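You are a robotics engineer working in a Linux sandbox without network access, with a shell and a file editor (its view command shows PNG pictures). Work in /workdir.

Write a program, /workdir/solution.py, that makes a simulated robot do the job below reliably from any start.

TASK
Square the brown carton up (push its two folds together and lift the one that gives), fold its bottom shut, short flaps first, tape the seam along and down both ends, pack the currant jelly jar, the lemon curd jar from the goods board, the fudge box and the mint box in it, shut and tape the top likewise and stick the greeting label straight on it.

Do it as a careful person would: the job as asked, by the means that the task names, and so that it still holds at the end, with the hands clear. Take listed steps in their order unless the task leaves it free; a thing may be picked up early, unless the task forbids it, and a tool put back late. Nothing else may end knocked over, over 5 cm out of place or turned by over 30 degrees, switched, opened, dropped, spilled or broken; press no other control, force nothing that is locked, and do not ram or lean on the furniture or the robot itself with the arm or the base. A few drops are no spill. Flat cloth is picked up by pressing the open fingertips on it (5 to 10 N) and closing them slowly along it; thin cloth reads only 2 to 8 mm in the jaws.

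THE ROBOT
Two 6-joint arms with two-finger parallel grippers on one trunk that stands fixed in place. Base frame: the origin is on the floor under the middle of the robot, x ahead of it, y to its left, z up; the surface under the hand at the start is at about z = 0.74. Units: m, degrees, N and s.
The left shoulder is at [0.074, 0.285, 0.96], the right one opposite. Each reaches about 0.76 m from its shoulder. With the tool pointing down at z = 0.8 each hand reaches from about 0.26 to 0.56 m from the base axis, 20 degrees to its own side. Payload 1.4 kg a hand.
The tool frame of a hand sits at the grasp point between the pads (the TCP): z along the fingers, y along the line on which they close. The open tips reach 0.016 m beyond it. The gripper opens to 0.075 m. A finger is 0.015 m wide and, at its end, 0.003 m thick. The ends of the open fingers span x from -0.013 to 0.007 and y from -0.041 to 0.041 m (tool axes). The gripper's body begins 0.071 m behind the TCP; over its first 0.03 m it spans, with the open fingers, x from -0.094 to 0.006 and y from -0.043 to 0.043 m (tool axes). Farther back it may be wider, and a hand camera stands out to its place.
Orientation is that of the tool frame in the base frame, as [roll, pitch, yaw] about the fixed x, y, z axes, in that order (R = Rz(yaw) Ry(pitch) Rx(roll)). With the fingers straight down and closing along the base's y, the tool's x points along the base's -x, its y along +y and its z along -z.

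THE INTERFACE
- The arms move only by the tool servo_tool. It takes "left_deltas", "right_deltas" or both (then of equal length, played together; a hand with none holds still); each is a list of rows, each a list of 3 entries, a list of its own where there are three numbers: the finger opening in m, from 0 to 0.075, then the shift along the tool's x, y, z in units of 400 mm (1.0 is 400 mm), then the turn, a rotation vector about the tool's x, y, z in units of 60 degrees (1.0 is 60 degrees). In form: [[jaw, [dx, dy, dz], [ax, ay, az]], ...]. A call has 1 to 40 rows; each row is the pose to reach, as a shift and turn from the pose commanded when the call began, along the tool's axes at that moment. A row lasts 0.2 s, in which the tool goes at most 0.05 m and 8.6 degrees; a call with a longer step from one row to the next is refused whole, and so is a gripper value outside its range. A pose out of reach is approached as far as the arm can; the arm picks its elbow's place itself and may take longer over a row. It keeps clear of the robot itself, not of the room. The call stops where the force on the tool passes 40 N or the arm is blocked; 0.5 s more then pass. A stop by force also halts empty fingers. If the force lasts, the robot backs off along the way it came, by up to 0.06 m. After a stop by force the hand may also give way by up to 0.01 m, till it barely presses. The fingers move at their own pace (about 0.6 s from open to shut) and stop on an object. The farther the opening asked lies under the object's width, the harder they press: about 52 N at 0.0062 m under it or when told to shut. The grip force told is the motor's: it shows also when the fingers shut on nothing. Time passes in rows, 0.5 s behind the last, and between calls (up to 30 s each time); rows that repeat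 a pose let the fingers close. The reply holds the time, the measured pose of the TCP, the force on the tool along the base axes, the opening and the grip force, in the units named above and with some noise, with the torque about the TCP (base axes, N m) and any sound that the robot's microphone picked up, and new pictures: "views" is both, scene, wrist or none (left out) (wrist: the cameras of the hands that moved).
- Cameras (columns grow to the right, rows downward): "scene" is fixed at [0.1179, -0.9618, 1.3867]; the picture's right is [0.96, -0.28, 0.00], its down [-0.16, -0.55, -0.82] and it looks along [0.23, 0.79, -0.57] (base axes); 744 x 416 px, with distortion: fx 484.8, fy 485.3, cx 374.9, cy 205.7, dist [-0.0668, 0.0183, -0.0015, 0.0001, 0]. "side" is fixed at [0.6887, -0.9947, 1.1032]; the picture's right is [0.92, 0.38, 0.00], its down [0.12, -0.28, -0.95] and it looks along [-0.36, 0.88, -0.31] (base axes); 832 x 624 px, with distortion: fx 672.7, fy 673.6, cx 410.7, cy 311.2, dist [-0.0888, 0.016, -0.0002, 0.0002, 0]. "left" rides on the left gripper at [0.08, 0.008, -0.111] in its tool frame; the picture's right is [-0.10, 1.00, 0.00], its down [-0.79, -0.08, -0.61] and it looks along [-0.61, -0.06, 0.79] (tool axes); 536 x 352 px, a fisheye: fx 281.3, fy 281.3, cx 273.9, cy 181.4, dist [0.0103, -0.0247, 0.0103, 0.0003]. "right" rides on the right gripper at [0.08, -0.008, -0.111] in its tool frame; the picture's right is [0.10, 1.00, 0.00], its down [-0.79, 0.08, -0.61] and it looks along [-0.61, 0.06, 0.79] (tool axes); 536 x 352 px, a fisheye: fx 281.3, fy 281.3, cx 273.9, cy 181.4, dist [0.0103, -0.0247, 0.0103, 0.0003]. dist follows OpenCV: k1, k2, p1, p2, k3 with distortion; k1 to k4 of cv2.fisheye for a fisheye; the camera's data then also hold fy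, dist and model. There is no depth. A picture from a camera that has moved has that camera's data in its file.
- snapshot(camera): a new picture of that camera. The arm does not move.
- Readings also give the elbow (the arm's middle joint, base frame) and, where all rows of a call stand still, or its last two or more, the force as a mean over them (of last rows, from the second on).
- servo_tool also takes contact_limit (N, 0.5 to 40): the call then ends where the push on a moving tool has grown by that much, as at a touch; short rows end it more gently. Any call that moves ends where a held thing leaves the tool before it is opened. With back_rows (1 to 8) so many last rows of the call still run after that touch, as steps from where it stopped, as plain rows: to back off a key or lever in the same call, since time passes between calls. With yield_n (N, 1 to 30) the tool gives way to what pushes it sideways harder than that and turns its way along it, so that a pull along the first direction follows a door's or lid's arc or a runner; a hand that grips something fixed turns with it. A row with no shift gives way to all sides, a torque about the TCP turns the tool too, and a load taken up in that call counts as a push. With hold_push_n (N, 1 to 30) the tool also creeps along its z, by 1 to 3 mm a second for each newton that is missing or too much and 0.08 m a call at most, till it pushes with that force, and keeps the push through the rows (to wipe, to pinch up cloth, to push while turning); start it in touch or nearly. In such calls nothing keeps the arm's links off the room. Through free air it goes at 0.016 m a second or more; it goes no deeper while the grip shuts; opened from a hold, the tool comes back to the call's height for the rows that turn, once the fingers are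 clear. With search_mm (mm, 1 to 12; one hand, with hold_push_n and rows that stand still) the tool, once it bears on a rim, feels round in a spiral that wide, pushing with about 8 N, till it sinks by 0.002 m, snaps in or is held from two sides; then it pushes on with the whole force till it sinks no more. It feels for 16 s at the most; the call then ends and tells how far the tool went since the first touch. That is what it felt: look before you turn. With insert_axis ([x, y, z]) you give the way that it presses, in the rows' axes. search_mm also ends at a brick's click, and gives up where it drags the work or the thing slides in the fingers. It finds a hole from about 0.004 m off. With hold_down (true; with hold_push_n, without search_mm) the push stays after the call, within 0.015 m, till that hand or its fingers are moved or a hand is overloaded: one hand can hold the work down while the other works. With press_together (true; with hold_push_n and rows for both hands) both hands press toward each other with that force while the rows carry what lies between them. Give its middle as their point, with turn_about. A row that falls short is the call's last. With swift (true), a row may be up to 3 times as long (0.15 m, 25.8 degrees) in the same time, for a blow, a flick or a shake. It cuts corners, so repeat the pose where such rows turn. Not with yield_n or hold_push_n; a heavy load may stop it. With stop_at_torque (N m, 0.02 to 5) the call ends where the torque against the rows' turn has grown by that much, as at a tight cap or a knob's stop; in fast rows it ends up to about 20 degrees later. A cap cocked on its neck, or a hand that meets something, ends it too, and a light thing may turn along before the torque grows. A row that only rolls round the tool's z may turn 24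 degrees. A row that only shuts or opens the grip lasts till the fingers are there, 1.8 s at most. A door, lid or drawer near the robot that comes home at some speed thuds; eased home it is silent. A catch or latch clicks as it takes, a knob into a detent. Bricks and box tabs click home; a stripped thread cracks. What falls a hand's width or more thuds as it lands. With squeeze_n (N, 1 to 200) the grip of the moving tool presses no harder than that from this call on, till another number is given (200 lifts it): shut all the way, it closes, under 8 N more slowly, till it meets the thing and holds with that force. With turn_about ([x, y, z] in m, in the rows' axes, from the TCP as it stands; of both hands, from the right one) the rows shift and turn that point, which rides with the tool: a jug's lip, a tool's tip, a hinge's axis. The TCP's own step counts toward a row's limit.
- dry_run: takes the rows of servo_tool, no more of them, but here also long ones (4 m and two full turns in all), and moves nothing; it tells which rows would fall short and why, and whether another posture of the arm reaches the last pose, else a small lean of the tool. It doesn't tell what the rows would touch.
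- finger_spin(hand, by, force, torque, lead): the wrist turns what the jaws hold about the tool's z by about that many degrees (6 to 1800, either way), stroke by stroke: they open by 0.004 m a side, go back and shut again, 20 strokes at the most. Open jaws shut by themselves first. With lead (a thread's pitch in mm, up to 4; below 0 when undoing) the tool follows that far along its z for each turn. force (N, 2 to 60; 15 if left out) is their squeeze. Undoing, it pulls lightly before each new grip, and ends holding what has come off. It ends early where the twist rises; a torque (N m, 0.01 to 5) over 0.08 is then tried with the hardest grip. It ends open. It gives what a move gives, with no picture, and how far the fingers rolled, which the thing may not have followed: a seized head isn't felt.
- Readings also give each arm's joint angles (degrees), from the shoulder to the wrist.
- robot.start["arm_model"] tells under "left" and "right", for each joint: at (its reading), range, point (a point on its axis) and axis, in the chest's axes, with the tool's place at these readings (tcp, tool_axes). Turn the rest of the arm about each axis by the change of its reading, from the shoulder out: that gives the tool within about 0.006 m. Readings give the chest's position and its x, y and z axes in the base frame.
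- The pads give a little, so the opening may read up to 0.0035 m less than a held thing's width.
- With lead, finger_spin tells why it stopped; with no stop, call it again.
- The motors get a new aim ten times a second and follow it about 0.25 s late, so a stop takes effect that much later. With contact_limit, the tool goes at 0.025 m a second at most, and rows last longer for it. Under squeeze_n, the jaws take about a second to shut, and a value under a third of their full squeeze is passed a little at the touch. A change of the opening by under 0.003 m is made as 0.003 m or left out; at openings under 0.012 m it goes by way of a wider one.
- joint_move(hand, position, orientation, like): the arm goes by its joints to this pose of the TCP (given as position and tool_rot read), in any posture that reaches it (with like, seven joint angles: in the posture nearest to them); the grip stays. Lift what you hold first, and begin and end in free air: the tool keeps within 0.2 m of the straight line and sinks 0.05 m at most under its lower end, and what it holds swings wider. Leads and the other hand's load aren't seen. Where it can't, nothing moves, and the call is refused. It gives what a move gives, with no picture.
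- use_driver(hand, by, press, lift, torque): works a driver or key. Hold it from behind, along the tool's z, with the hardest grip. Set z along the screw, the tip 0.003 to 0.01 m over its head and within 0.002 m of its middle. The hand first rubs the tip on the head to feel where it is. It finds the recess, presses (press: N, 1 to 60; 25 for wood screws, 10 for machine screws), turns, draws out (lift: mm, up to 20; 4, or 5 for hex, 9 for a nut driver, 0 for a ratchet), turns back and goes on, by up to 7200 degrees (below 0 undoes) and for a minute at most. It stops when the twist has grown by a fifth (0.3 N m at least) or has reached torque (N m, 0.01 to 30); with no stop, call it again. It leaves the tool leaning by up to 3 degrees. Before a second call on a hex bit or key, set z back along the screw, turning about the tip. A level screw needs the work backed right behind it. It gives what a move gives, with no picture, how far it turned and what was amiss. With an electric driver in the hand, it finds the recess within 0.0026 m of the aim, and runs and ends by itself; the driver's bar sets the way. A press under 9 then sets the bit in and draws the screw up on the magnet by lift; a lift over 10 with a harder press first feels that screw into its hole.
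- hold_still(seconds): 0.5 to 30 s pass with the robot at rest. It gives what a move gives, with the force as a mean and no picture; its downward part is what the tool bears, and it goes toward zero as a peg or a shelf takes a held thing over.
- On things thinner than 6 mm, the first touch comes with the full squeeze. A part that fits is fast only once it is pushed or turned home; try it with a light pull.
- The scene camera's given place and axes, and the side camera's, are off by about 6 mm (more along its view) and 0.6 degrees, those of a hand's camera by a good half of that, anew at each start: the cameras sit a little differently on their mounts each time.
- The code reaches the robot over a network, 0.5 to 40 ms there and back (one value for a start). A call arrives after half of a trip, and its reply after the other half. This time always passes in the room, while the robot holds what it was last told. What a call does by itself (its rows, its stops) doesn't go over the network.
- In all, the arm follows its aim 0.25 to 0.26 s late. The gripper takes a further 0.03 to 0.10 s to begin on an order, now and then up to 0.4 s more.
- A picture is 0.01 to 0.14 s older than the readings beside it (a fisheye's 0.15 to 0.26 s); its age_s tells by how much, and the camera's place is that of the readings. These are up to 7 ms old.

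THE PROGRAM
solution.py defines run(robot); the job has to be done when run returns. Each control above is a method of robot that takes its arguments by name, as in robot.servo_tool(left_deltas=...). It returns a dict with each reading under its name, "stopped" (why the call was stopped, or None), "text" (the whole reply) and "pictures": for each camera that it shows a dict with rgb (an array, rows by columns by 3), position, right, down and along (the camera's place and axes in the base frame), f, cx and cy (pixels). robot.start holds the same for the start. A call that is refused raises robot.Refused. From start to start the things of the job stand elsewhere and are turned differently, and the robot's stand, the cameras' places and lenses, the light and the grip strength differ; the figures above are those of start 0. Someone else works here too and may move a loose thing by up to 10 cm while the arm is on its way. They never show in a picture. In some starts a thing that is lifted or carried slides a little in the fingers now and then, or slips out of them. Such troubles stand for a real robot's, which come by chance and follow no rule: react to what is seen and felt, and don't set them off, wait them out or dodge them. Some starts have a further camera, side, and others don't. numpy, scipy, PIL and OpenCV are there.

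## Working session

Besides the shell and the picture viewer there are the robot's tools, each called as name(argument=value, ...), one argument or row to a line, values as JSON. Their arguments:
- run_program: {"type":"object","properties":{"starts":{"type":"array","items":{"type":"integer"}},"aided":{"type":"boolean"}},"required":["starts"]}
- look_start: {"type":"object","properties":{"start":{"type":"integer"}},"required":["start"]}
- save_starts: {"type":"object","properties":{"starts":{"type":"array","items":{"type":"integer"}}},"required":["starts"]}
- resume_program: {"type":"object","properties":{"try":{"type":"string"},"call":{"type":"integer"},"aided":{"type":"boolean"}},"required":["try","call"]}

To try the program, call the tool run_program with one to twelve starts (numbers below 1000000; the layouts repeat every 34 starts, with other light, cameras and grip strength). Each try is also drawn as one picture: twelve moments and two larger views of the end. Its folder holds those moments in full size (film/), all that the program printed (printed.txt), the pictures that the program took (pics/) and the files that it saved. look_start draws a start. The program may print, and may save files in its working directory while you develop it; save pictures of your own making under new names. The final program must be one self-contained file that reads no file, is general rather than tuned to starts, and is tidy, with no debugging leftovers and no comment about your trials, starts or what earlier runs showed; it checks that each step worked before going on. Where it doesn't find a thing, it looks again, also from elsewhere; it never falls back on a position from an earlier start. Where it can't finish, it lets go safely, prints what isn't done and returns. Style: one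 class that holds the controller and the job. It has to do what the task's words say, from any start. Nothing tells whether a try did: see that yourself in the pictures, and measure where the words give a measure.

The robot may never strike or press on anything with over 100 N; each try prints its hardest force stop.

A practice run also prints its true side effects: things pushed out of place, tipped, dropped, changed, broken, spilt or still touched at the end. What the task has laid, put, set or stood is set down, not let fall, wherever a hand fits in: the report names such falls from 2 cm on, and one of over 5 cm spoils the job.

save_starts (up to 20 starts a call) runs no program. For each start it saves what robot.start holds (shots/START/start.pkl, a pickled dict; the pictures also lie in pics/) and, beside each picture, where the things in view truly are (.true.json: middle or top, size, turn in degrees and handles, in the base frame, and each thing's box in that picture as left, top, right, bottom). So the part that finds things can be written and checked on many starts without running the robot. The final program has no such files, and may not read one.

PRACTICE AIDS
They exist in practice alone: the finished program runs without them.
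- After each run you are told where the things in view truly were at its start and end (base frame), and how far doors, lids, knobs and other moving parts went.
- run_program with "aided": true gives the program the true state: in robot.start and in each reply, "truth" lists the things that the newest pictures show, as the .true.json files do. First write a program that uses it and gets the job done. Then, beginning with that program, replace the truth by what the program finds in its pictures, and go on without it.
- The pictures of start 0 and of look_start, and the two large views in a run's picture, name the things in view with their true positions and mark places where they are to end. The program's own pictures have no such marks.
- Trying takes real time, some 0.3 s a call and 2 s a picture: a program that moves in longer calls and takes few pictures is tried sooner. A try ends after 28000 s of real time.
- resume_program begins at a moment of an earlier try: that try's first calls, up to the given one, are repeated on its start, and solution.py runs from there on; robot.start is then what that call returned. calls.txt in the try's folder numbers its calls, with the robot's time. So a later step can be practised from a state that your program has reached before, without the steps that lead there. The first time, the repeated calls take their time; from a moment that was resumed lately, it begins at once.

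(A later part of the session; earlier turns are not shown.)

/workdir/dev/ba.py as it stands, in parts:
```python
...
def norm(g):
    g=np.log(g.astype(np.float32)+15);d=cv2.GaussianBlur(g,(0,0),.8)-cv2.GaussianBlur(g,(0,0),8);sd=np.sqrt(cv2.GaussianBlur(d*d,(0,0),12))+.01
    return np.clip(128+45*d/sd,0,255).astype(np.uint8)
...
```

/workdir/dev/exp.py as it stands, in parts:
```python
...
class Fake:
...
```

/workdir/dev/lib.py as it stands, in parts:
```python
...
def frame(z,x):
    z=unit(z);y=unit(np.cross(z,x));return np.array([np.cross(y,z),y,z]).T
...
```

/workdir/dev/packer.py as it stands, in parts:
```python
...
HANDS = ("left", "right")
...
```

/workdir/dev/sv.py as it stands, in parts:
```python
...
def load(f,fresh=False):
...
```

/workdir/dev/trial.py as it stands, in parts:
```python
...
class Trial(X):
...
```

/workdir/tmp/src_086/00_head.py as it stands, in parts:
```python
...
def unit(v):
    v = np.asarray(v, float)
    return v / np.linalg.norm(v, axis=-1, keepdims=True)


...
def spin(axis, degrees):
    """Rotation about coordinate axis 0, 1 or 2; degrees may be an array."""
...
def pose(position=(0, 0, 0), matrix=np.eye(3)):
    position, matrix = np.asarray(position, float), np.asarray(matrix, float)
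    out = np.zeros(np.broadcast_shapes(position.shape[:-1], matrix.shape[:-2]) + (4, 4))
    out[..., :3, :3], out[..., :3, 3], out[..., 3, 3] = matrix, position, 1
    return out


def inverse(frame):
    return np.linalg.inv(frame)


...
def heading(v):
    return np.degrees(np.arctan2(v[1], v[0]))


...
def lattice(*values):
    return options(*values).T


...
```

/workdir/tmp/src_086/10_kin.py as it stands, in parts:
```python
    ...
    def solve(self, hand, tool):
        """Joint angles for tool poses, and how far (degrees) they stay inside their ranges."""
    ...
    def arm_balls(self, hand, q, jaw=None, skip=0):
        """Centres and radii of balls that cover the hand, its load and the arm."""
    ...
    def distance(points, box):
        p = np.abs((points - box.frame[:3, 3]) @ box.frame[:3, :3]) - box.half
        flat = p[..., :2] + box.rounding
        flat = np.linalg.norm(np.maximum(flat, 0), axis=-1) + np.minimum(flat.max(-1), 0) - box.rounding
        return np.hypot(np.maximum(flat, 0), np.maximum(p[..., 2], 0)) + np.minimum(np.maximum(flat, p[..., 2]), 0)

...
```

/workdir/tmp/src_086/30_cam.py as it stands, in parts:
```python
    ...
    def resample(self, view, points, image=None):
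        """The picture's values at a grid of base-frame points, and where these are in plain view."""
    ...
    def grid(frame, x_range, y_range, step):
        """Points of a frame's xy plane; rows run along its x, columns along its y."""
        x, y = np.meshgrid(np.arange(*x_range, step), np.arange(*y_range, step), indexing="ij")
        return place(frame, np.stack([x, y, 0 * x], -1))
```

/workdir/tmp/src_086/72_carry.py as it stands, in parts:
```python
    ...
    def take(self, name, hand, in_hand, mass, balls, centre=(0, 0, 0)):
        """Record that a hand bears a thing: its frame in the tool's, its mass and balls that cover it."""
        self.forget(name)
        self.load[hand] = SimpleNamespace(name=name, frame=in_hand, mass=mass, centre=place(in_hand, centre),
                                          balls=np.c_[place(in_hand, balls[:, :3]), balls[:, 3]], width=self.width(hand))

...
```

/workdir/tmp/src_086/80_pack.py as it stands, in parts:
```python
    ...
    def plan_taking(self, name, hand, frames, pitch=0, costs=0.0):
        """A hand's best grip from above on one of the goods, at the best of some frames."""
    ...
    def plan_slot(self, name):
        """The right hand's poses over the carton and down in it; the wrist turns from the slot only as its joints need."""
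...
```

View /workdir/tmp/m1.png

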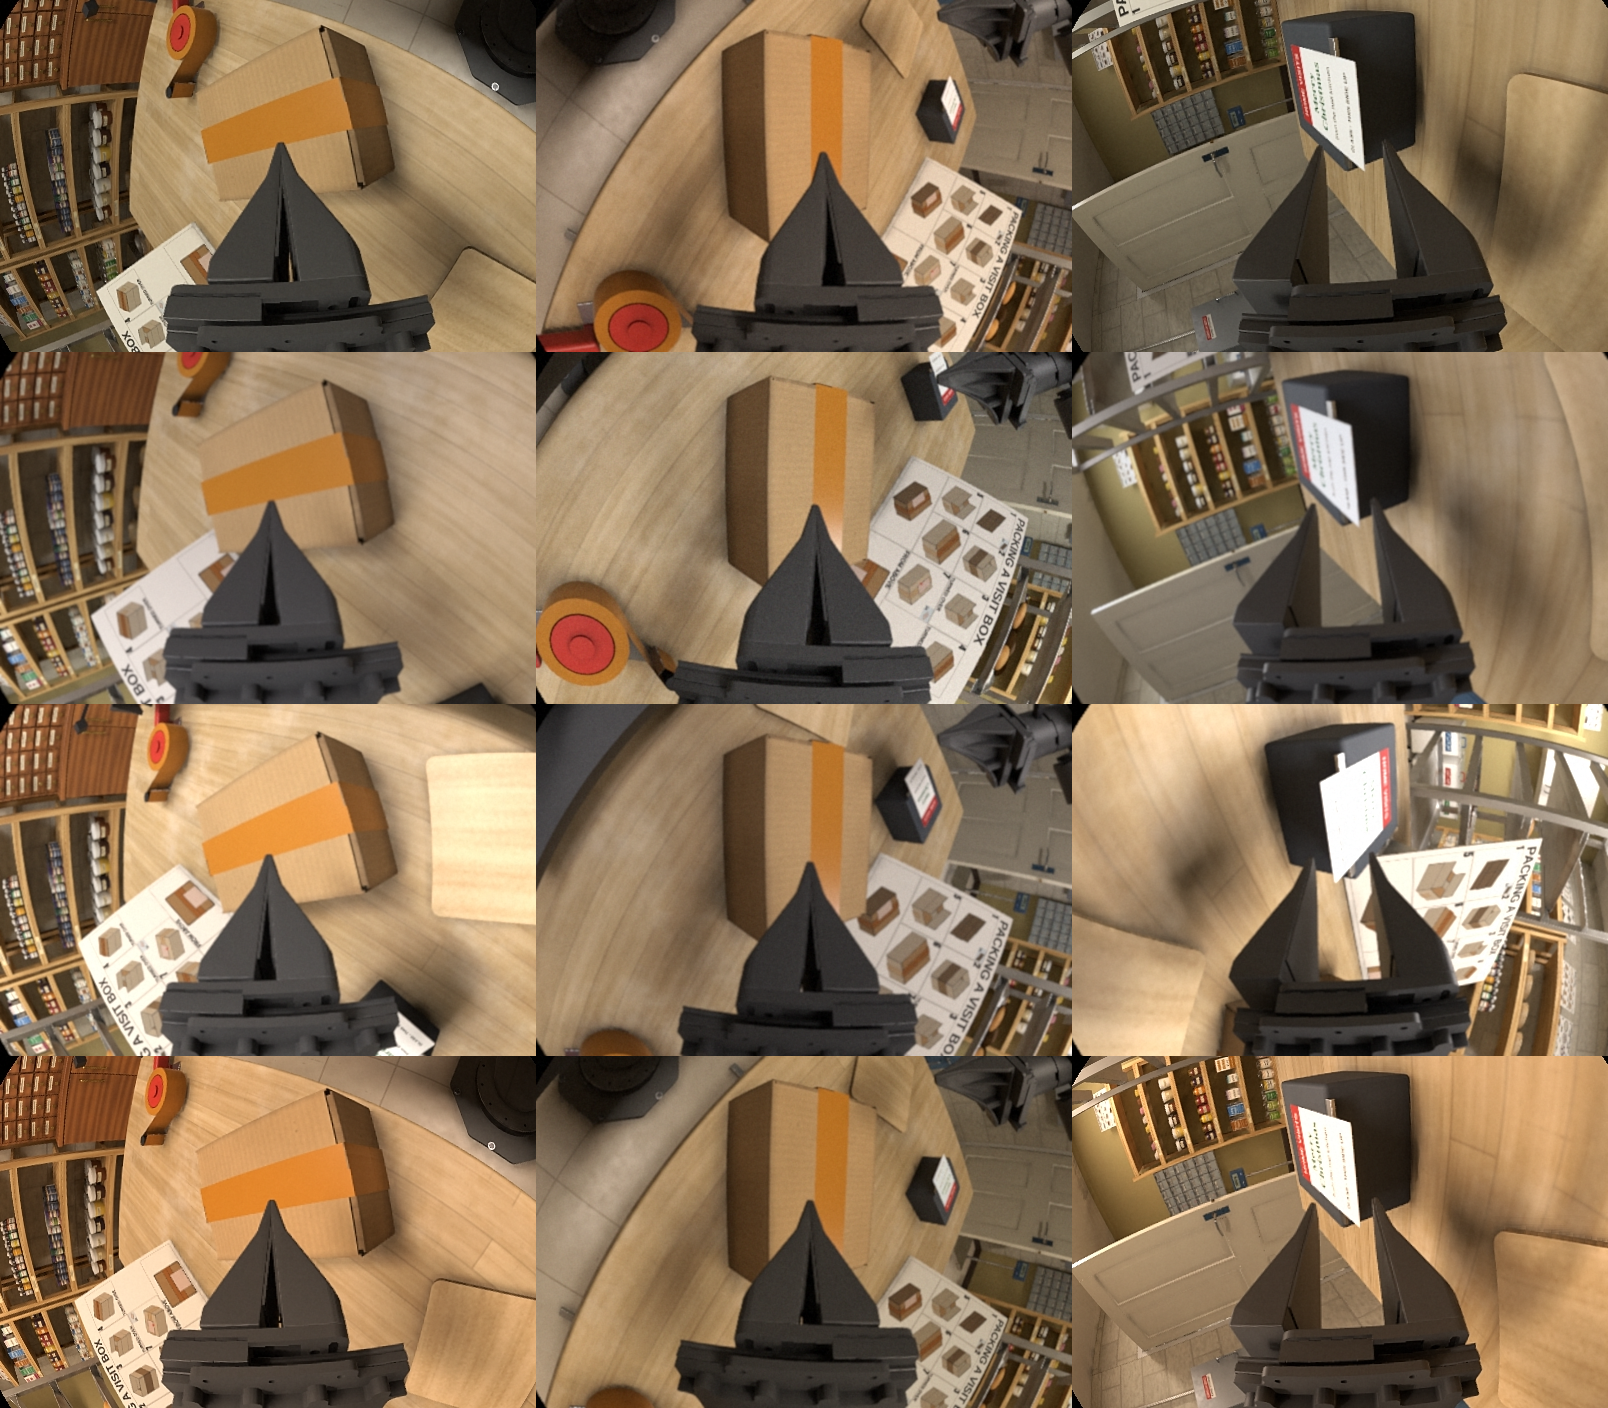

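```bash
cd /workdir/tmp && cat > t5.py <<'EOF'
import sys;sys.path.insert(0,'/workdir/dev')
from trial import *
b=Trial(Fake(3),'086_start68/s8')
name='mint box'
p=b.plan_taking(name,'right',[pose([.3,-.05,.74],spin(2,90))])
balls = lattice([0], np.array([-1, 1]) * .01, [0.025, .02], [0.028])
b.take(name,'right',inverse(p.grip),.07,balls)
s=b.plan_slot(name);print(s.worth,heading(b.at['carton'][:3,0]))
q,m=b.solve('right',s.low);print(np.degrees(q).round(),m)
c,r=b.arm_balls('right',q,.05);n=len(r)
for k,o in b.obstacles.items():
    d=b.distance(c,o)-r
    if d[-13:].min()<.03:print(k,(d[-13:]*1e3).round())
EOF
OMP_NUM_THREADS=1 python3 t5.py; grep -h "leant" ../runs/08[2-6]_start*/log.txt | head -20; grep -c "" ../runs/086_start68/calls.txt; sed -n 495,505p ../runs/086_start68/calls.txt | cut -c1-250
```

```text
0.004453961915511614 106.5551977086235
[ 15.  35. 106.  54.  90.  88.] 28.543627907611643
carton top back [ -7. -14.  71.  52. 306. 303. 302. 314. 273. 231. 190. 149. 109.]
   [441] None ['the right forearm leant on something, up to 4 N']
   [442] None ['the right forearm leant on something, up to 4 N']
   [483] None ['the right forearm leant on something, up to 4 N']
   [482] None ['the right forearm leant on something, up to 4 N']
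   [483] None ['the right forearm leant on something, up to 5 N']
   [484] None ['the right forearm leant on something, up to 5 N']
702
495 1155.8 s servo_tool
496 1157.1 s servo_tool
497 1160.1 s servo_tool
498 1161.6 s servo_tool
499 1165.2 s servo_tool
500 1180.7 s hold_still
501 1182.4 s servo_tool
502 1186.6 s servo_tool
503 1186.6 s snapshot
504 1189.6 s servo_tool
505 1189.6 s snapshot
```

```bash
cd /workdir; cat > tmp/t6.py <<'EOF'
import sys;sys.path.insert(0,'/workdir/dev')
from trial import *
import glob
best=[]
for run in ('086_start52','086_start68','086_start65'):
    b=Trial(Fake(3),run+'/s13');L=b.obstacles['leaflet'].frame@pose([0,0,.05])
    for f in glob.glob(f'/workdir/runs/{run}/look*.pkl'):
        for v in pickle.load(open(f,'rb'))['V']:
            if v.name in HANDS:
                P=b.grid(L,(-.19,.19),(-.26,.26),.02);rgb,seen=b.resample(v,P);best.append((seen.mean()/np.linalg.norm(v.frame[:3,3]-L[:3,3])**2*abs(unit(v.frame[:3,3]-L[:3,3])@L[:3,2]),b,v,L))
best.sort(key=lambda e:-e[0]);ims=[]
for _,b,v,L in best[:2]:
    ims.append(b.resample(v,b.grid(L,(-.19,.19),(-.28,.28),.0006))[0][::-1])
cv2.imwrite('/workdir/tmp/m1.png',np.vstack(ims)[...,::-1].astype(np.uint8))
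EOF
cd tmp; OMP_NUM_THREADS=1 python3 t6.py
```

```text
(no output)
```

View /workdir/tmp/m1.png

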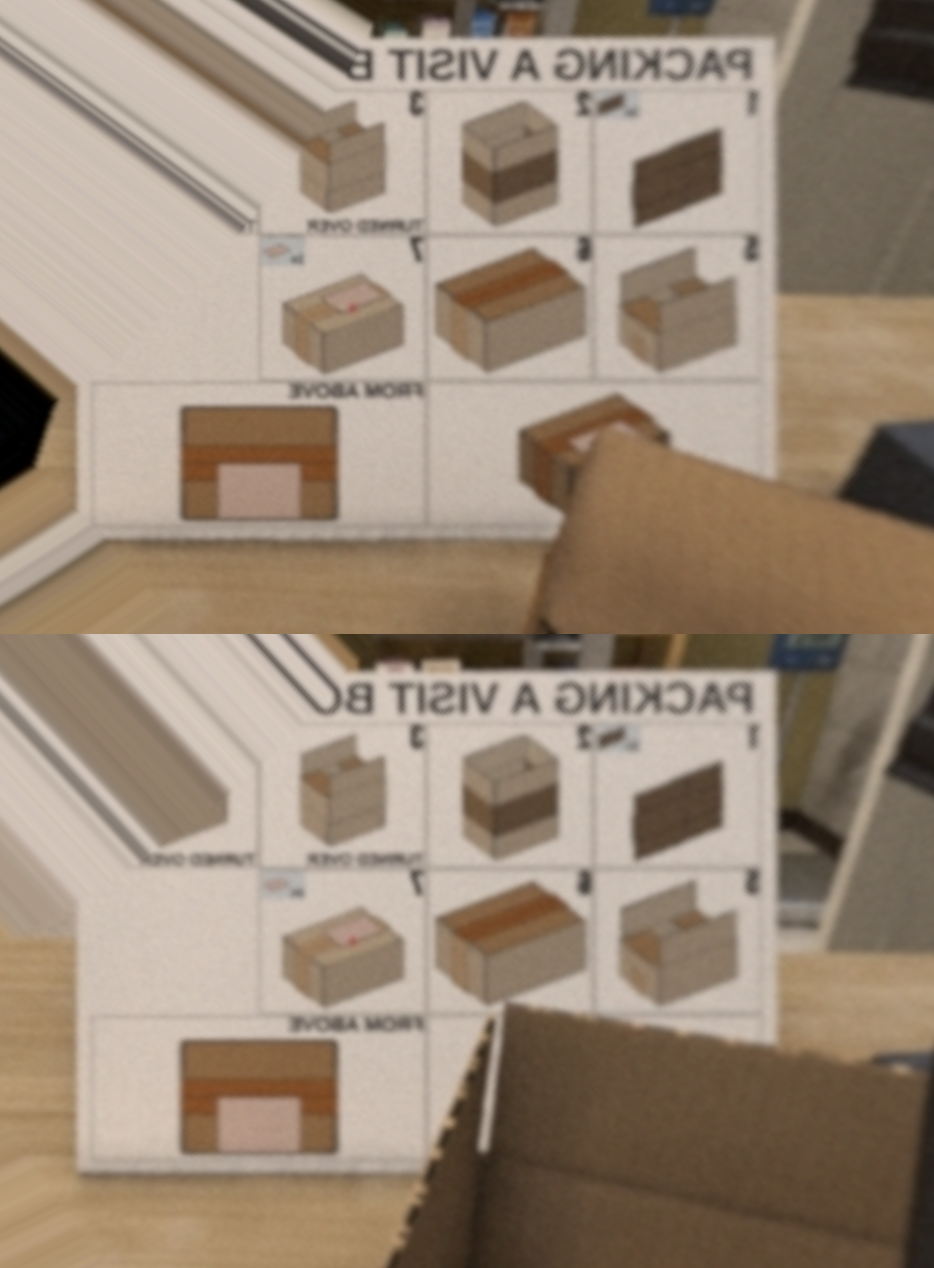

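```bash
cd /workdir && cat src/74_fold.py src/60_see.py
```

```text
    # ------------------------------------------------------------------ folding the flaps

    def other_plates(self, end, side):
        """The carton's parts but for one flap, and the goods in it, as they stand."""
        return [box for name, box in self.obstacles.items()
                if name.startswith(("carton",) + self.packed) and name != f"carton {end} {side}"]

    @staticmethod
    def rolling(choice, angle):
        """Tool poses, in the upright flap's frame: they bend it gripped, then press it on with the outer fingertip."""
        along, first_slant, roll, last_slant, last_bend = choice
        t, opened = np.clip((angle - GRIPPED) / 30, 0, 1), angle > GRIPPED
        axes = (spin(0, min(angle, GRIPPED) * (1 - t) + last_bend * t) @ spin(1, first_slant * (1 - t) + last_slant * t)
                @ DOWN @ spin(2, roll))
        spot = np.multiply.outer(along, EX) + spin(0, angle) @ [0, 0.002 * opened, np.interp(angle, [55, 125], [0.056, 0.052])]
        return pose(spot, axes) @ pose(np.multiply.outer(opened * (roll / 90 - 1), 0.015 * EY) - TIP * UP)

    def plan_crease(self, end, side, last):
        """Which hand is to crease a short flap, and how."""
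        upright = self.at["carton"] @ self.flap(end, side, 0, self.shear)
        choice = options(np.linspace(-0.06, 0.06, 9), np.arange(-60, 61, 10), [0, 180], np.arange(-40, 41, 10), [-20, -5, 10, 25])
        choice = choice[:, np.abs(choice[1] - choice[3]) <= 30]
        first = self.bends[end, side]
        tools = [upright @ self.rolling(choice, max(a, first)) for a in (0, 28, GRIPPED, GRIPPED + 1, 70, 85, last)]
        tools = np.stack([backed(tools[0], 0.035)] + tools + [shifted(tools[-2], 0.025 * UP)], 1)
        plans = []
        for hand in HANDS:
            margin = self.solve(hand, tools)[1].min(1)
            able = np.flatnonzero(margin >= min(margin.max() - 3, 3))
            fit = self.fitting(tools[able], self.other_plates(end, side), 0.03, 4).min(1)
            cost = 0.00002 * np.abs(choice[1] - choice[3])[able] + 0.02 * np.abs(choice[0, able])
            best, worth = self.choose(hand, tools[able], cost, np.minimum(fit, 0.012), jaw=0.03, ignore=("carton",) + self.packed,
                                      other=False)
            plans.append(SimpleNamespace(hand=hand, choice=choice[:, able[best]], upright=upright, worth=worth))
        return max(plans, key=lambda plan: plan.worth)

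    def crease(self, end, side, last):
        """Bend a short flap in past flat and hold it there, so that it stays low when it springs back."""
        plan, first = self.plan_crease(end, side, last), self.bends[end, side]
        hand = plan.hand

        def way(*angles):
            return {hand: [plan.upright @ self.rolling(plan.choice, angle) for angle in angles]}

        tool = way(first)[hand][0]
        self.make_way(hand, np.array(way(first, 55, last)[hand]))
        if first > GRIPPED:
            self.go(hand, shifted(tool, 0.03 * UP), 0.03)
        elif self.take_flap(hand, tool, end, side, 0.03):
            self.bearing[hand] = place(inverse(tool), plan.upright[:3, 3])
            self.lean(**{hand: -7 * UP})
            self.line(**way(*np.linspace(first, GRIPPED, 5)[1:]), speed=0.05, turn_speed=25)
        else:
            return
        first = max(first, GRIPPED)
        self.jaw[hand], self.bearing[hand] = 0.03, np.array([0, 0.015 * (1 - plan.choice[2] / 90), TIP])
        self.line(**way(first + 2), speed=0.03, hold=2, push={hand: -6 * UP - plan.upright[:3, 1]})
        self.line(**way(*np.linspace(first, last, 8)[1:]), speed=0.04, turn_speed=25, hold=1, push={hand: -6 * UP})
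        self.robot.hold_still(seconds=SETTING_TIME)
        back = way(last - 15, 85)[hand]
        self.line(**{hand: back + [shifted(back[1], 0.025 * UP)]}, speed=0.06, push={hand: [0 * UP] * 3})
        self.bearing[hand] = TIP * UP
        self.bends[end, side], self.shear = 0.6 * last, np.clip(self.shear, -4, 4)

    def seam(self, end):
        """A frame on the middle of the shut upper end: x along the seam to the left, z up."""
        frame = self.at["carton"]
        return pose(frame[:3, 3] + SHUT * UP, spin(2, heading(frame[:3, 0])))

    def plan_long(self, end, side, other):
        """How the left hand is to grip a long flap so that it can bend it nearly flat."""
        frame, first = self.at["carton"], self.bends[end, side]
        grips, (along, reach, _, _) = self.flap_grips(side, [0.045, 0.055], np.arange(-100, 101, 10))
        tools = np.stack([frame @ self.flap(end, side, max(a, first), self.shear) @ grips for a in (0, 25, 50, 78)], 1)
        others = self.other_plates(end, side)
        fit = np.minimum(self.fitting(tools[:, 0], others + [self.obstacles[f"carton {end} {side}"]], 0.035),
                         2 * self.fitting(tools[:, 1:3], others, 0.004).min(1) + 0.004)
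        fit = np.minimum(fit, self.fitting(tools[:, 3], [block(frame, [0.217, 0.157, 0.1])], 0.004) + 0.01)
        tools = np.concatenate([backed(tools[:, :1], 0.04), tools], 1)
        best, worth = self.choose("left", tools, 0.05 * (0.055 - reach), np.minimum(fit, 0.012), jaw=0.004,
                                  ignore=("carton",) + self.packed, other=other)
        return SimpleNamespace(grip=grips[best], worth=worth)

    def plan_holding(self, end):
        """Where the right hand's open fingertips hold both short flaps down, clear of the far long flap."""
        seam = self.seam(end)
        rims = [FLAP * np.sin(np.radians(min(self.bends[end, side], 90))) for side in ("left", "right")]
        across, pitch, turn = options([0.01, 0.02, 0.03], np.arange(5, 31, 5), [-12, 0, 12])
        spots = np.c_[0 * across + (rims[0] - rims[1]) / 2, across, 0 * across - 0.011]
        tools = seam @ tip_at(spots, attitude(turn - 90, pitch))
        tools = np.stack([shifted(tools, 0.05 * UP), tools], 1)
        walls = [box for name, box in self.obstacles.items() if name.endswith(("front", "back"))]
        cost = 0.1 * np.abs(across - 0.02) + 0.0001 * (np.abs(pitch - 20) + 2 * np.abs(turn))
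        best, worth = self.choose("right", tools, cost, np.minimum(self.fitting(tools, walls, OPEN).min(1), 0.008), jaw=OPEN,
                                  ignore=("carton",) + self.packed, other=False)
        return SimpleNamespace(tool=tools[best, 1], worth=worth)

    def fold_long(self, end, side, holding):
        """Bend a long flap over the short ones and hold it there; the right hand may keep those down at first."""
        frame, first = self.at["carton"], self.bends[end, side]
        if holding:
            hold = self.plan_holding(end).tool
            self.make_way("right", hold)
            self.go("right", shifted(hold, 0.05 * UP), OPEN)
            self.settle("right")
            self.line(right=shifted(hold, -(hold[:3, 3] - self.seam(end)[:3, 3]) @ frame[:3, 0] * frame[:3, 0]), speed=0.04,
                      push={"right": -2.5 * UP})
        else:
            self.rest("right")
        grip = self.plan_long(end, side, True).grip

        def way(*angles):
            return [frame @ self.flap(end, side, angle, self.shear) @ grip for angle in angles]

        taken = self.take_flap("left", way(first)[0], end, side, 0.03)
        if taken:
            self.bearing["left"] = place(inverse(grip), np.clip(grip[0, 3], -0.06, 0.06) * EX)
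            self.lean(left=-4 * UP)
            self.line(left=way(*np.linspace(first, max(first, 45), 6)[1:]), speed=0.05, turn_speed=25)
        if holding:
            self.line(right=shifted(backed(self.aimed("right"), 0.1), 0.01 * UP), push={"right": 0 * UP})
        if taken:
            self.line(left=way(55, 65, 78), speed=0.05, turn_speed=25)
            self.robot.hold_still(seconds=SETTING_TIME)
            self.line(left=way(65, 47), speed=0.05, push={"left": 0 * UP})
            self.bends.update({(end, side): 44.0, (end, "left"): 84.0, (end, "right"): 84.0})
            self.note("carton", frame)
            self.leave("left", 0.025, self.off_flap("left", way(47)[0], end, side))

    def fold(self, end):
        """Fold one end's flaps in, the short ones first, each till it stays far enough down."""
        far, near = ("front", "back") if end == "bottom" else ("back", "front")
        over_jars = 105 if end == "top" else 122
        for side, last in (("left", over_jars), ("right", 122), (far, 78), (near, 78)):
            for attempt in range(5):
                if self.bends[end, side] > 0.6 * last - (13 if last == 78 else 9):
                    break
                if attempt == 4:
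                    raise Unfinished(f"a {end} flap does not stay down")
                self.bring(end, 0.04, 14)
                if last == 78:
                    self.fold_long(end, side, side == far)
                else:
                    self.crease(end, side, last)
                self.inspect(self.at["carton"], 8 if last > 78 else 0, [(end, side)])

    # ------------------------------------------------------------------ the carton's shape

    @staticmethod
    def wall(side, shear):
        """A wall's frame (x along it, y outward, z toward the top) in the carton's, and its length."""
        sign, slant = 1 if side in ("front", "right") else -1, spin(2, shear)
        if side in ("front", "back"):
            middle, out, length = sign * WIDTH / 2 * slant[:, 1], sign * EY, LENGTH
        else:
            middle, out, length = sign * LENGTH / 2 * EX, sign * slant[:, 0], WIDTH
        return pose(middle + CARD / 2 * out, np.stack([np.cross(out, UP), out, UP], 1)), length

    def flap(self, end, side, angle, shear):
        """A flap's frame (x along its hinge, y outward, z toward its rim) in the carton's."""
        wall = self.wall(side, shear)[0] @ pose(matrix=spin(1, 90 - 90 * ENDS[end]))
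        return wall @ pose(HINGE[side] * UP, spin(0, angle))

    def plates(self, shear, bends):
        """The carton's walls and flaps by name, in its own frame."""
        plates = {}
        for side in HINGE:
            wall, length = self.wall(side, shear)
            plates[side] = block(wall, [length, CARD, 2 * HINGE[side]], 0, [ENDS[e] for e in ENDS if abs(bends[e, side]) < 15])
            for end in ENDS:
                middle = self.flap(end, side, bends[end, side], shear) @ pose(FLAP / 2 * UP)
                plates[f"{end} {side}"] = block(middle, [length - 0.004, CARD, FLAP], 0, [-1])
        return plates

    def lying(self, frame, shear=FLAT):
        """The carton's frame when it lies on its front wall, with the seam along a frame's x."""
        height = TABLE + CARD + WIDTH / 2 * np.cos(np.radians(shear))
        return pose(np.r_[frame[:2, 3], height], spin(2, heading(frame[:3, 0])) @ spin(0, -90))

    @staticmethod
    def resting(frame):
        """The frame in which the open carton comes to rest when it falls from a frame."""
        axis = np.abs(frame[2, :3]).argmax()
        turn = Rotation.align_vectors([UP], [np.sign(frame[2, axis]) * frame[:3, axis]])[0].as_matrix()
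        return pose(np.r_[frame[:2, 3], TABLE + (LENGTH / 2 + CARD, WIDTH / 2 + CARD, 0.127)[axis]], turn @ frame[:3, :3])

    def agreement(self, views, parts, others=(), blur=0.001):
        """How much of the outline of some parts the pictures show."""
        points, ways = self.outline(parts)
        total = 0.0
        for view in views:
            seen, across = self.sighted(view, points, ways, list(parts) + list(others) + self.occluders("carton"))
            if seen.any():
                total += (self.support(view, points[None, seen], across, blur) - 0.1).sum()
        return total

    def sheared(self, frame, shear):
        """The carton's frame at another shear; a carton that lies keeps its lowest wall in place."""
        moved = (spin(2, self.shear) - spin(2, shear))[:, 1] * WIDTH / 2
        return frame @ pose(moved * np.round(-frame[2, 1]))

    def size_up(self, views, frame, reach=0.005, slack=0, flaps=()):
        """Fit the carton's place, its shear within some slack and some flaps' bends: its frame and how well it fits."""
        def fitted(shear, finest):
            parts = list(self.plates(shear, self.bends).values())
            return self.match(views, "carton", parts, self.sheared(frame, shear), reach, 400 * reach, finest) + (shear,)

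        for step, finest in ((7, 0.011), (2, 0.003)):
            shears = np.unique(np.clip(self.shear + step * np.arange(-(slack // step), slack // step + 1), -45, FLAT))
            frame, fit, self.shear = max((fitted(shear, finest) for shear in shears), key=lambda found: found[1])
            reach, slack = min(reach, 0.006), min(slack, 4)
            for key in flaps:
                name = " ".join(key)
                others = self.posed([p for k, p in self.plates(self.shear, self.bends).items() if k != name], frame)
                angles = np.arange(-12, 100, 4) if step > 2 else self.bends[key] + np.arange(-5, 6)
                self.bends[key] = max(angles, key=lambda angle: self.agreement(
                    views, self.posed([self.plates(self.shear, {**self.bends, key: angle})[name]], frame), others,
                    0.0002 * step) - 0.03 * abs(angle - self.bends[key]))
        return fitted(self.shear, 0.0015)[:2]

    def recognise(self, views, guesses, slack, flaps):
        """Take the carton's place and shape from pictures, near one of some frames if need be; False if unsure."""
        shape = self.shear, self.bends

        def sized_up(frame, reach):
            self.shear, self.bends = shape[0], dict(shape[1])
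            return self.size_up(views, frame, reach, slack, flaps) + (self.shear, self.bends)

        found = [sized_up(guesses[0], 0.025)]
        if found[0][1] < SURE + 0.15:
            shapes = [list(self.plates(shape[0] + more, shape[1]).values()) for more in ((0, -12, 12) if slack else (0,))]
            places = [self.match(views, "carton", parts, at, 0.015, 6, 0.016) for guess in guesses for parts in shapes
                      for at, _ in self.likely_places(views, parts, guess, 0.15, 90)[:8]]
            found += [sized_up(at, 0.015) for at, _ in sorted(places, key=lambda pair: -pair[1])[:3]]
        frame, fit, self.shear, self.bends = max(found, key=lambda entry: entry[1])
        self.last_fit = fit
        sure = fit > SURE - 0.08 * (np.abs(frame - guesses[0]) < [0.09, 0.09, 0.09, 0.015]).all()
        if sure:
            self.note("carton", frame)
        else:
            self.shear, self.bends = shape
        return sure

    def inspect(self, expected, slack=0, flaps=(), otherwise=()):
        """Measure the carton from fresh pictures; it may have slid, tipped or been moved."""
        views = []
        self.note("carton", expected)
        for attempt in range(3):
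            for hand in (h for h in HANDS if self.load[h] is None):
                views.append(self.lookout(hand, expected[:3, 3], 0.35 + 0.03 * attempt, 54, views, 27))
            views += [self.snap("scene")] if attempt == 1 else []
            if self.recognise(views, [expected, *otherwise], slack + 21 * attempt * (slack > 0), flaps):
                return
        raise Unfinished("the carton is not as it should be")
```

```bash
cd /workdir && cat src/70_square.py; sed -n 1,74p src/10_kin.py
```

```text
    # ------------------------------------------------------------------ squaring up

    def ground(self, frame):
        """A frame on the table at a lying carton's left fold: x toward its right fold, y toward its top."""
        fold = place(frame, self.wall("front", self.shear)[0][:3, 3] - LENGTH / 2 * EX)
        return pose(np.r_[fold[:2], TABLE], spin(2, heading(frame[:3, 0])))

    @staticmethod
    def fold_arc(ground, angles):
        """Where a fingertip meets the right fold as the right wall is raised."""
        angles = np.asarray(angles, float)
        return place(ground, [LENGTH, -0.106, 0] + WIDTH * spin(1, -angles)[..., 0]) + 0.001 * UP

    def room(self, points, but=("carton",)):
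        """Least distance of points [..., point] from the things on the table."""
        others = [box for name, box in self.obstacles.items() if not name.startswith(but + ("table",))]
        return np.min([self.distance(points, box).min(-1) for box in others], 0)

    def plan_squaring(self, frame):
        """The left fingertip pins the strip of the front flap that sticks out, the right one swings the fold up."""
        ground = self.ground(frame)
        along, lean, tilt, roll = options([0.12, 0.1, 0.08], [36, 41], np.arange(-49, 22, 7), [0, 180])
        axes = spin(1, tilt) @ spin(0, lean) @ DOWN @ spin(2, roll)
        corner = np.c_[np.where(axes[:, 2, 0] < 0, 0.006, -0.005), 0.003 * np.sign(axes[:, 1, 1]), TIP + 0 * lean]
        pins = pose(np.outer(along, EX), axes) @ pose(-corner)
        steps = np.stack([ground @ shifted(pins, [0, y, 0.007]) for y in (-0.143, -0.123)], 1)
        swept = block(ground @ pose([0.13, 0.008, 0.08]), [0.46, 0.25, 0.16])
        cost = 0.03 * (0.12 - along) + 0.00003 * np.abs(tilt) + 0.0003 * (lean - 36)
        pin, pin_worth = self.choose("left", steps, cost, 0.008, jaw=0, skip=FINGERTIPS, ignore=["carton"],
                                     other=False, extra=[swept])
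        lean, tilt, roll = options([8, 16, 24], np.arange(-50, 51, 10), [90, -90])
        axes = ground[:3, :3] @ spin(0, tilt) @ spin(1, lean) @ DOWN @ spin(2, roll)
        arc = self.fold_arc(ground, [2, 2, 45, 90, 133]) + np.outer([0.015, 0, 0, 0, 0], ground[:3, 0])
        swing, swing_worth = self.stance("right", arc, axes, 0.00002 * np.abs(tilt) + 0.0001 * np.abs(lean - 16), 0.008,
                                         ignore=["carton"], other=self.solve("left", steps[pin, 1])[0])
        return SimpleNamespace(pin=pins[pin], corner=corner[pin], swing=swing, worth=min(pin_worth, swing_worth))

    def squaring_place(self):
        """The nearest place for the flat carton at which it can be squared and then picked up."""
        frame = self.at["carton"]
        x, y, yaw = options(np.arange(-0.1, 0.17, 0.02), np.arange(-0.12, 0.13, 0.02), np.arange(-135, -74, 7.5))
        turn = wrap(yaw - heading(frame[:3, 0]))
        effort = np.r_[0, 0.03 + np.hypot(x, y) + 0.0015 * np.abs(turn)]
        moves, turn = np.vstack([0 * UP, np.c_[x, y, 0 * x]]), np.r_[0, turn]
        rim = lattice(np.linspace(-0.18, 0.18, 11), [0], np.linspace(-0.128, 0.128, 9))
        overbent = lattice([1 / 3, 2 / 3, 1], np.linspace(-0.12, 0.12, 7)) @ [[-0.1, -0.11, 0], [0, 0, 1]] - 0.18 * EX
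        way = [pose(frame[:3, 3] + t * moves, spin(2, t * turn) @ frame[:3, :3]) for t in (0.25, 0.5, 0.75, 1)]
        frames, first = way[-1], min(self.room(place(frame, rim)), 0.015)
        slack = np.min([self.room(place(part, rim)) - first for part in way]
                       + [self.room(place(frames, overbent)) - 0.012, frames[:, 0, 3] - self.edge - 0.12], 0)
        rated = []
        for k in np.argsort(effort - 10 * np.minimum(slack, 0))[:150]:
            worth = min(slack[k] + 0.006, self.plan_squaring(frames[k]).worth)
            if worth > 0:
                tube, shear, self.shear = self.sheared(frames[k], SPRUNG), self.shear, SPRUNG
                worth = min(worth, self.plan_carry(tube, self.work_places("bottom")).worth)
                self.shear = shear
            if worth > 0.004:
                return frames[k]
            rated.append((worth - 0.01 * effort[k], k))
        return frames[max(rated)[1]]

    def drag(self, target):
        """Slide the flat carton toward a frame under two pressing fingertips, turning it by 45 degrees at most."""
        frame = self.at["carton"]
        share = 45 / max(45, abs(wrap(heading(target[:3, 0]) - heading(frame[:3, 0]))))
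        frames = [blend(frame, target, t) for t in np.linspace(0, share, 4)]
        spots = lattice(np.arange(-0.15, 0.16, 0.03), [-0.004], np.arange(-0.09, 0.1, 0.03))
        ways = np.stack([place(f, spots) for f in frames], 1)
        strain = {h: (np.abs(np.linalg.norm((ways - self.base[h])[..., :2], axis=-1) - 0.42).max(1) ** 2
                      + np.maximum(0.33 - ways[..., 0].min(1), 0)) for h in HANDS}
        apart = (ways[:, None, :, 1] - ways[None, :, :, 1]).min(-1)
        chosen = np.argmin(strain["left"][:, None] + strain["right"] + np.maximum(0.17 - apart, 0))
        ways, tools, other = dict(zip(HANDS, ways[list(divmod(chosen, len(spots)))])), {}, False
        for hand in HANDS:
            axes, _ = self.stance(hand, ways[hand], cost=0.02 * STANCES[:, 2, 2], ignore=["carton"], other=other)
            tools[hand] = tip_at(ways[hand], axes)
            other = self.solve(hand, tools[hand])[0]
        self.make_way("left", tools["left"])
        for hand in HANDS:
            self.go(hand, shifted(tools[hand][0], 0.015 * UP), 0)
        self.line(*(tools[h][0] for h in HANDS), speed=0.02)
        self.lean(left=-7 * UP, right=-7 * UP)
        push = {h: [2.5 * unit(ways[h][k + 1] - ways[h][k] + 1e-9) - 7 * UP for k in (0, 1, 2, 2)] for h in HANDS}
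        self.line(*(tools[h][1:] for h in HANDS), speed=0.04, push=push)
        self.lean(left=0 * UP, right=0 * UP)
        self.line(*(shifted(self.aimed(h), 0.04 * UP) for h in HANDS))
        self.inspect(frames[-1])

    def pin_and_swing(self, lift):
        """Open the lying carton past square, so that its creases set; give up where it slips or does not give."""
        frame = self.at["carton"]
        plan, ground, start = self.plan_squaring(frame), self.ground(frame), 90 - self.shear
        right, top = ground[:3, 0], ground[:3, 1]

        def pin(y, z):
            return ground @ shifted(plan.pin, [0, y, z + lift])

        def fold(angles, away=0.0):
            return tip_at(self.fold_arc(ground, angles) + away * unit(2 * right + UP), plan.swing)

        self.make_way("right", fold(start))
        self.go("right", shifted(fold(start, 0.025), 0.03 * UP), 0)
        self.go("left", pin(-0.143, 0.022), 0)
        self.line(left=pin(-0.14, 0.007), speed=0.03)
        self.settle("left", within=0.001)
        self.line(left=pin(-0.118, 0.008), speed=0.02, hold=1)
        self.bearing["left"] = plan.corner
        self.line(left=pin(-0.118, 0.005 - lift), speed=0.02, push={"left": -3 * UP})
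        self.lean(left=-12 * UP)
        seen, fit = self.size_up([self.snap(h) for h in HANDS], shifted(frame, 0.003 * top), 0.01)
        if fit > SURE:
            frame, ground = seen, self.ground(seen)
        self.line(right=shifted(fold(start), 0.012 * right), speed=0.04)
        self.settle("right")
        self.line(right=fold(start), speed=0.02)
        reached = start
        for angle in [start] + [a for a in (10, 20, 35, 55, 75, 95, 115, 133) if a > start + 4]:
            out, onward = (ground[:3, :3] @ spin(1, -angle)).T[[0, 2]]
            force = np.interp(angle, [0, 90, 110], [-7, -3, 0]) * out + np.interp(angle, [2, 20, 90], [0, 4, 3]) * onward
            went = self.line([self.aimed("left")], [fold(angle)], speed=0.06, hold=3 if angle == start else 1,
                             push={"right": force, "left": -12 * UP - (force @ right) * right})
            if not went or np.linalg.norm(self.miss("right")) > 0.03 or self.miss("right") @ out < -0.013:
                break
            reached = angle
        back = np.linspace(reached, max(reached - 48, start), 4)[1:]
        self.line(right=fold(back), speed=0.08, push={"right": [0 * UP] * 3})
        self.line(right=fold(back[-1], 0.04))
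        self.lean(left=0 * UP)
        self.line(left=shifted(self.aimed("left"), 0.02 * UP - 0.015 * top), speed=0.05)
        self.bearing["left"] = TIP * UP
        shear = min(self.shear, 148 - reached)
        frame, self.shear = self.sheared(frame, shear), shear
        self.inspect(frame, slack=21)

    def square(self):
        """Open the flat carton into a tube, pinning it a little higher or lower each time that it fails."""
        lifts = [0, -0.002, 0.002, -0.004]
        while self.shear >= 28:
            if not lifts:
                raise Unfinished("the carton does not open")
            for stroke in range(5 if self.shear > 80 else 0):
                target = self.squaring_place()
                if np.abs(target - self.at["carton"]).max() < 0.001:
                    break
                self.drag(target)
            self.pin_and_swing(lifts.pop(0))
    # ------------------------------------------------------------------ kinematics

    def chain(self, hand, q):
        """Tool pose, joint places and joint axes for joint angles of any leading shape."""
        q = np.asarray(q, float)
        side, d = SIDE[hand], np.degrees(q)
        turn = spin(2, side * d[..., 0])
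        out, across = turn[..., 0], turn[..., 1]

        def link(length, angle):
            return length * (np.sin(angle)[..., None] * out + np.cos(angle)[..., None] * UP)

        shoulder = self.base[hand] + SHOULDER_OUT * out + SHOULDER_Z * UP
        elbow = shoulder + link(UPPER_ARM, q[..., 1])
        wrist = elbow + link(FOREARM, q[..., 1] + q[..., 2] - CROOK)
        centre = wrist + link(WRIST, q[..., 1:4].sum(-1))
        pitched = turn @ spin(1, d[..., 1:4].sum(-1) - 180)
        axes = pitched @ spin(0, side * (90 - d[..., 4])) @ DOWN @ spin(2, side * d[..., 5])
        places = np.stack([shoulder - SHOULDER_OUT * out, shoulder, elbow, wrist, centre, centre], -2)
        turns = np.stack([side * turn[..., 2], across, across, across, -side * pitched[..., 0], side * axes[..., 2]], -2)
        stand = self.stand[hand]
        return stand @ pose(centre + axes @ WRIST_TO_TCP, axes), place(stand, places), turns @ stand[:3, :3].T

    def forward(self, hand, q):
        return self.chain(hand, q)[0]

    def solve(self, hand, tool):
        """Joint angles for tool poses, and how far (degrees) they stay inside their ranges."""
        tool = inverse(self.stand[hand]) @ tool
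        side, axes = SIDE[hand], tool[..., :3, :3]
        centre = tool[..., :3, 3] - axes @ WRIST_TO_TCP - self.base[hand]
        azimuth = np.arctan2(centre[..., 1], centre[..., 0])
        local = np.swapaxes(spin(2, np.degrees(azimuth)), -1, -2) @ axes
        q5 = np.arccos(np.clip(side * local[..., 1, 2], -1, 1))
        pitch = np.arctan2(local[..., 0, 2], local[..., 2, 2]) % (2 * np.pi)
        r = np.hypot(centre[..., 0], centre[..., 1]) - SHOULDER_OUT - WRIST * np.sin(pitch)
        z = centre[..., 2] - SHOULDER_Z - WRIST * np.cos(pitch)
        cosine = (r * r + z * z - UPPER_ARM ** 2 - FOREARM ** 2) / (2 * UPPER_ARM * FOREARM)
        bend = np.arccos(np.clip(cosine, -1, 1))
        q2 = np.arctan2(r, z) - np.arctan2(FOREARM * np.sin(bend), UPPER_ARM + FOREARM * np.cos(bend))
        rest = spin(1, np.degrees(pitch) - 180) @ spin(0, side * (90 - np.degrees(q5))) @ DOWN
        roll = np.swapaxes(rest, -1, -2) @ local
        q6 = side * np.arctan2(roll[..., 1, 0], roll[..., 0, 0])
        q = np.stack([side * azimuth, q2, bend + CROOK, pitch - q2 - bend - CROOK, q5, q6], -1)
        read = q - self.offset[hand]
        margin = np.degrees(np.minimum(read - WORKING_RANGE[:, 0], WORKING_RANGE[:, 1] - read).min(-1))
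        return q, margin - 200 * np.maximum(cosine - 1, 0)

    def jacobian(self, hand, q):
        tool, places, turns = self.chain(hand, q)
        return np.vstack([np.cross(turns, tool[:3, 3] - places).T, turns.T])

    def read_pose(self, hand):
        turn = Rotation.from_euler("xyz", self.reply[hand + "_tool_rot"], degrees=True)
        return pose(self.reply[hand + "_position"], turn.as_matrix())

    def joints(self, hand):
        """True joint angles now."""
        read = self.solve(hand, self.stand[hand] @ self.read_pose(hand))[0]
        return read + self.offset[hand] + self.give(hand, read)

    def give(self, hand, q):
        """What the joints yield beyond their motors, to weight and to play."""
        tool, places, turns = self.chain(hand, q)
        weights = [(1.2, (places[1] + places[2]) / 2, 1), (1.0, (places[2] + places[3]) / 2, 2),
                   (0.6, places[4], 3), (0.8, place(tool, [-0.03, 0, -0.1]), 5)]
        torque = sum(-9.81 * mass * np.cross(turns, centre - places)[:, 2] * (np.arange(6) <= last)
                     for mass, centre, last in weights)
        return JOINT_FLEX * (torque - self.burden(hand, q)) - JOINT_PLAY * self.sense[hand]

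    def burden(self, hand, q):
        """Joint torques that bear the hand's load and make its push."""
        tool, places, turns = self.chain(hand, q)
        forces = [(self.push[hand], self.bearing[hand])]
```

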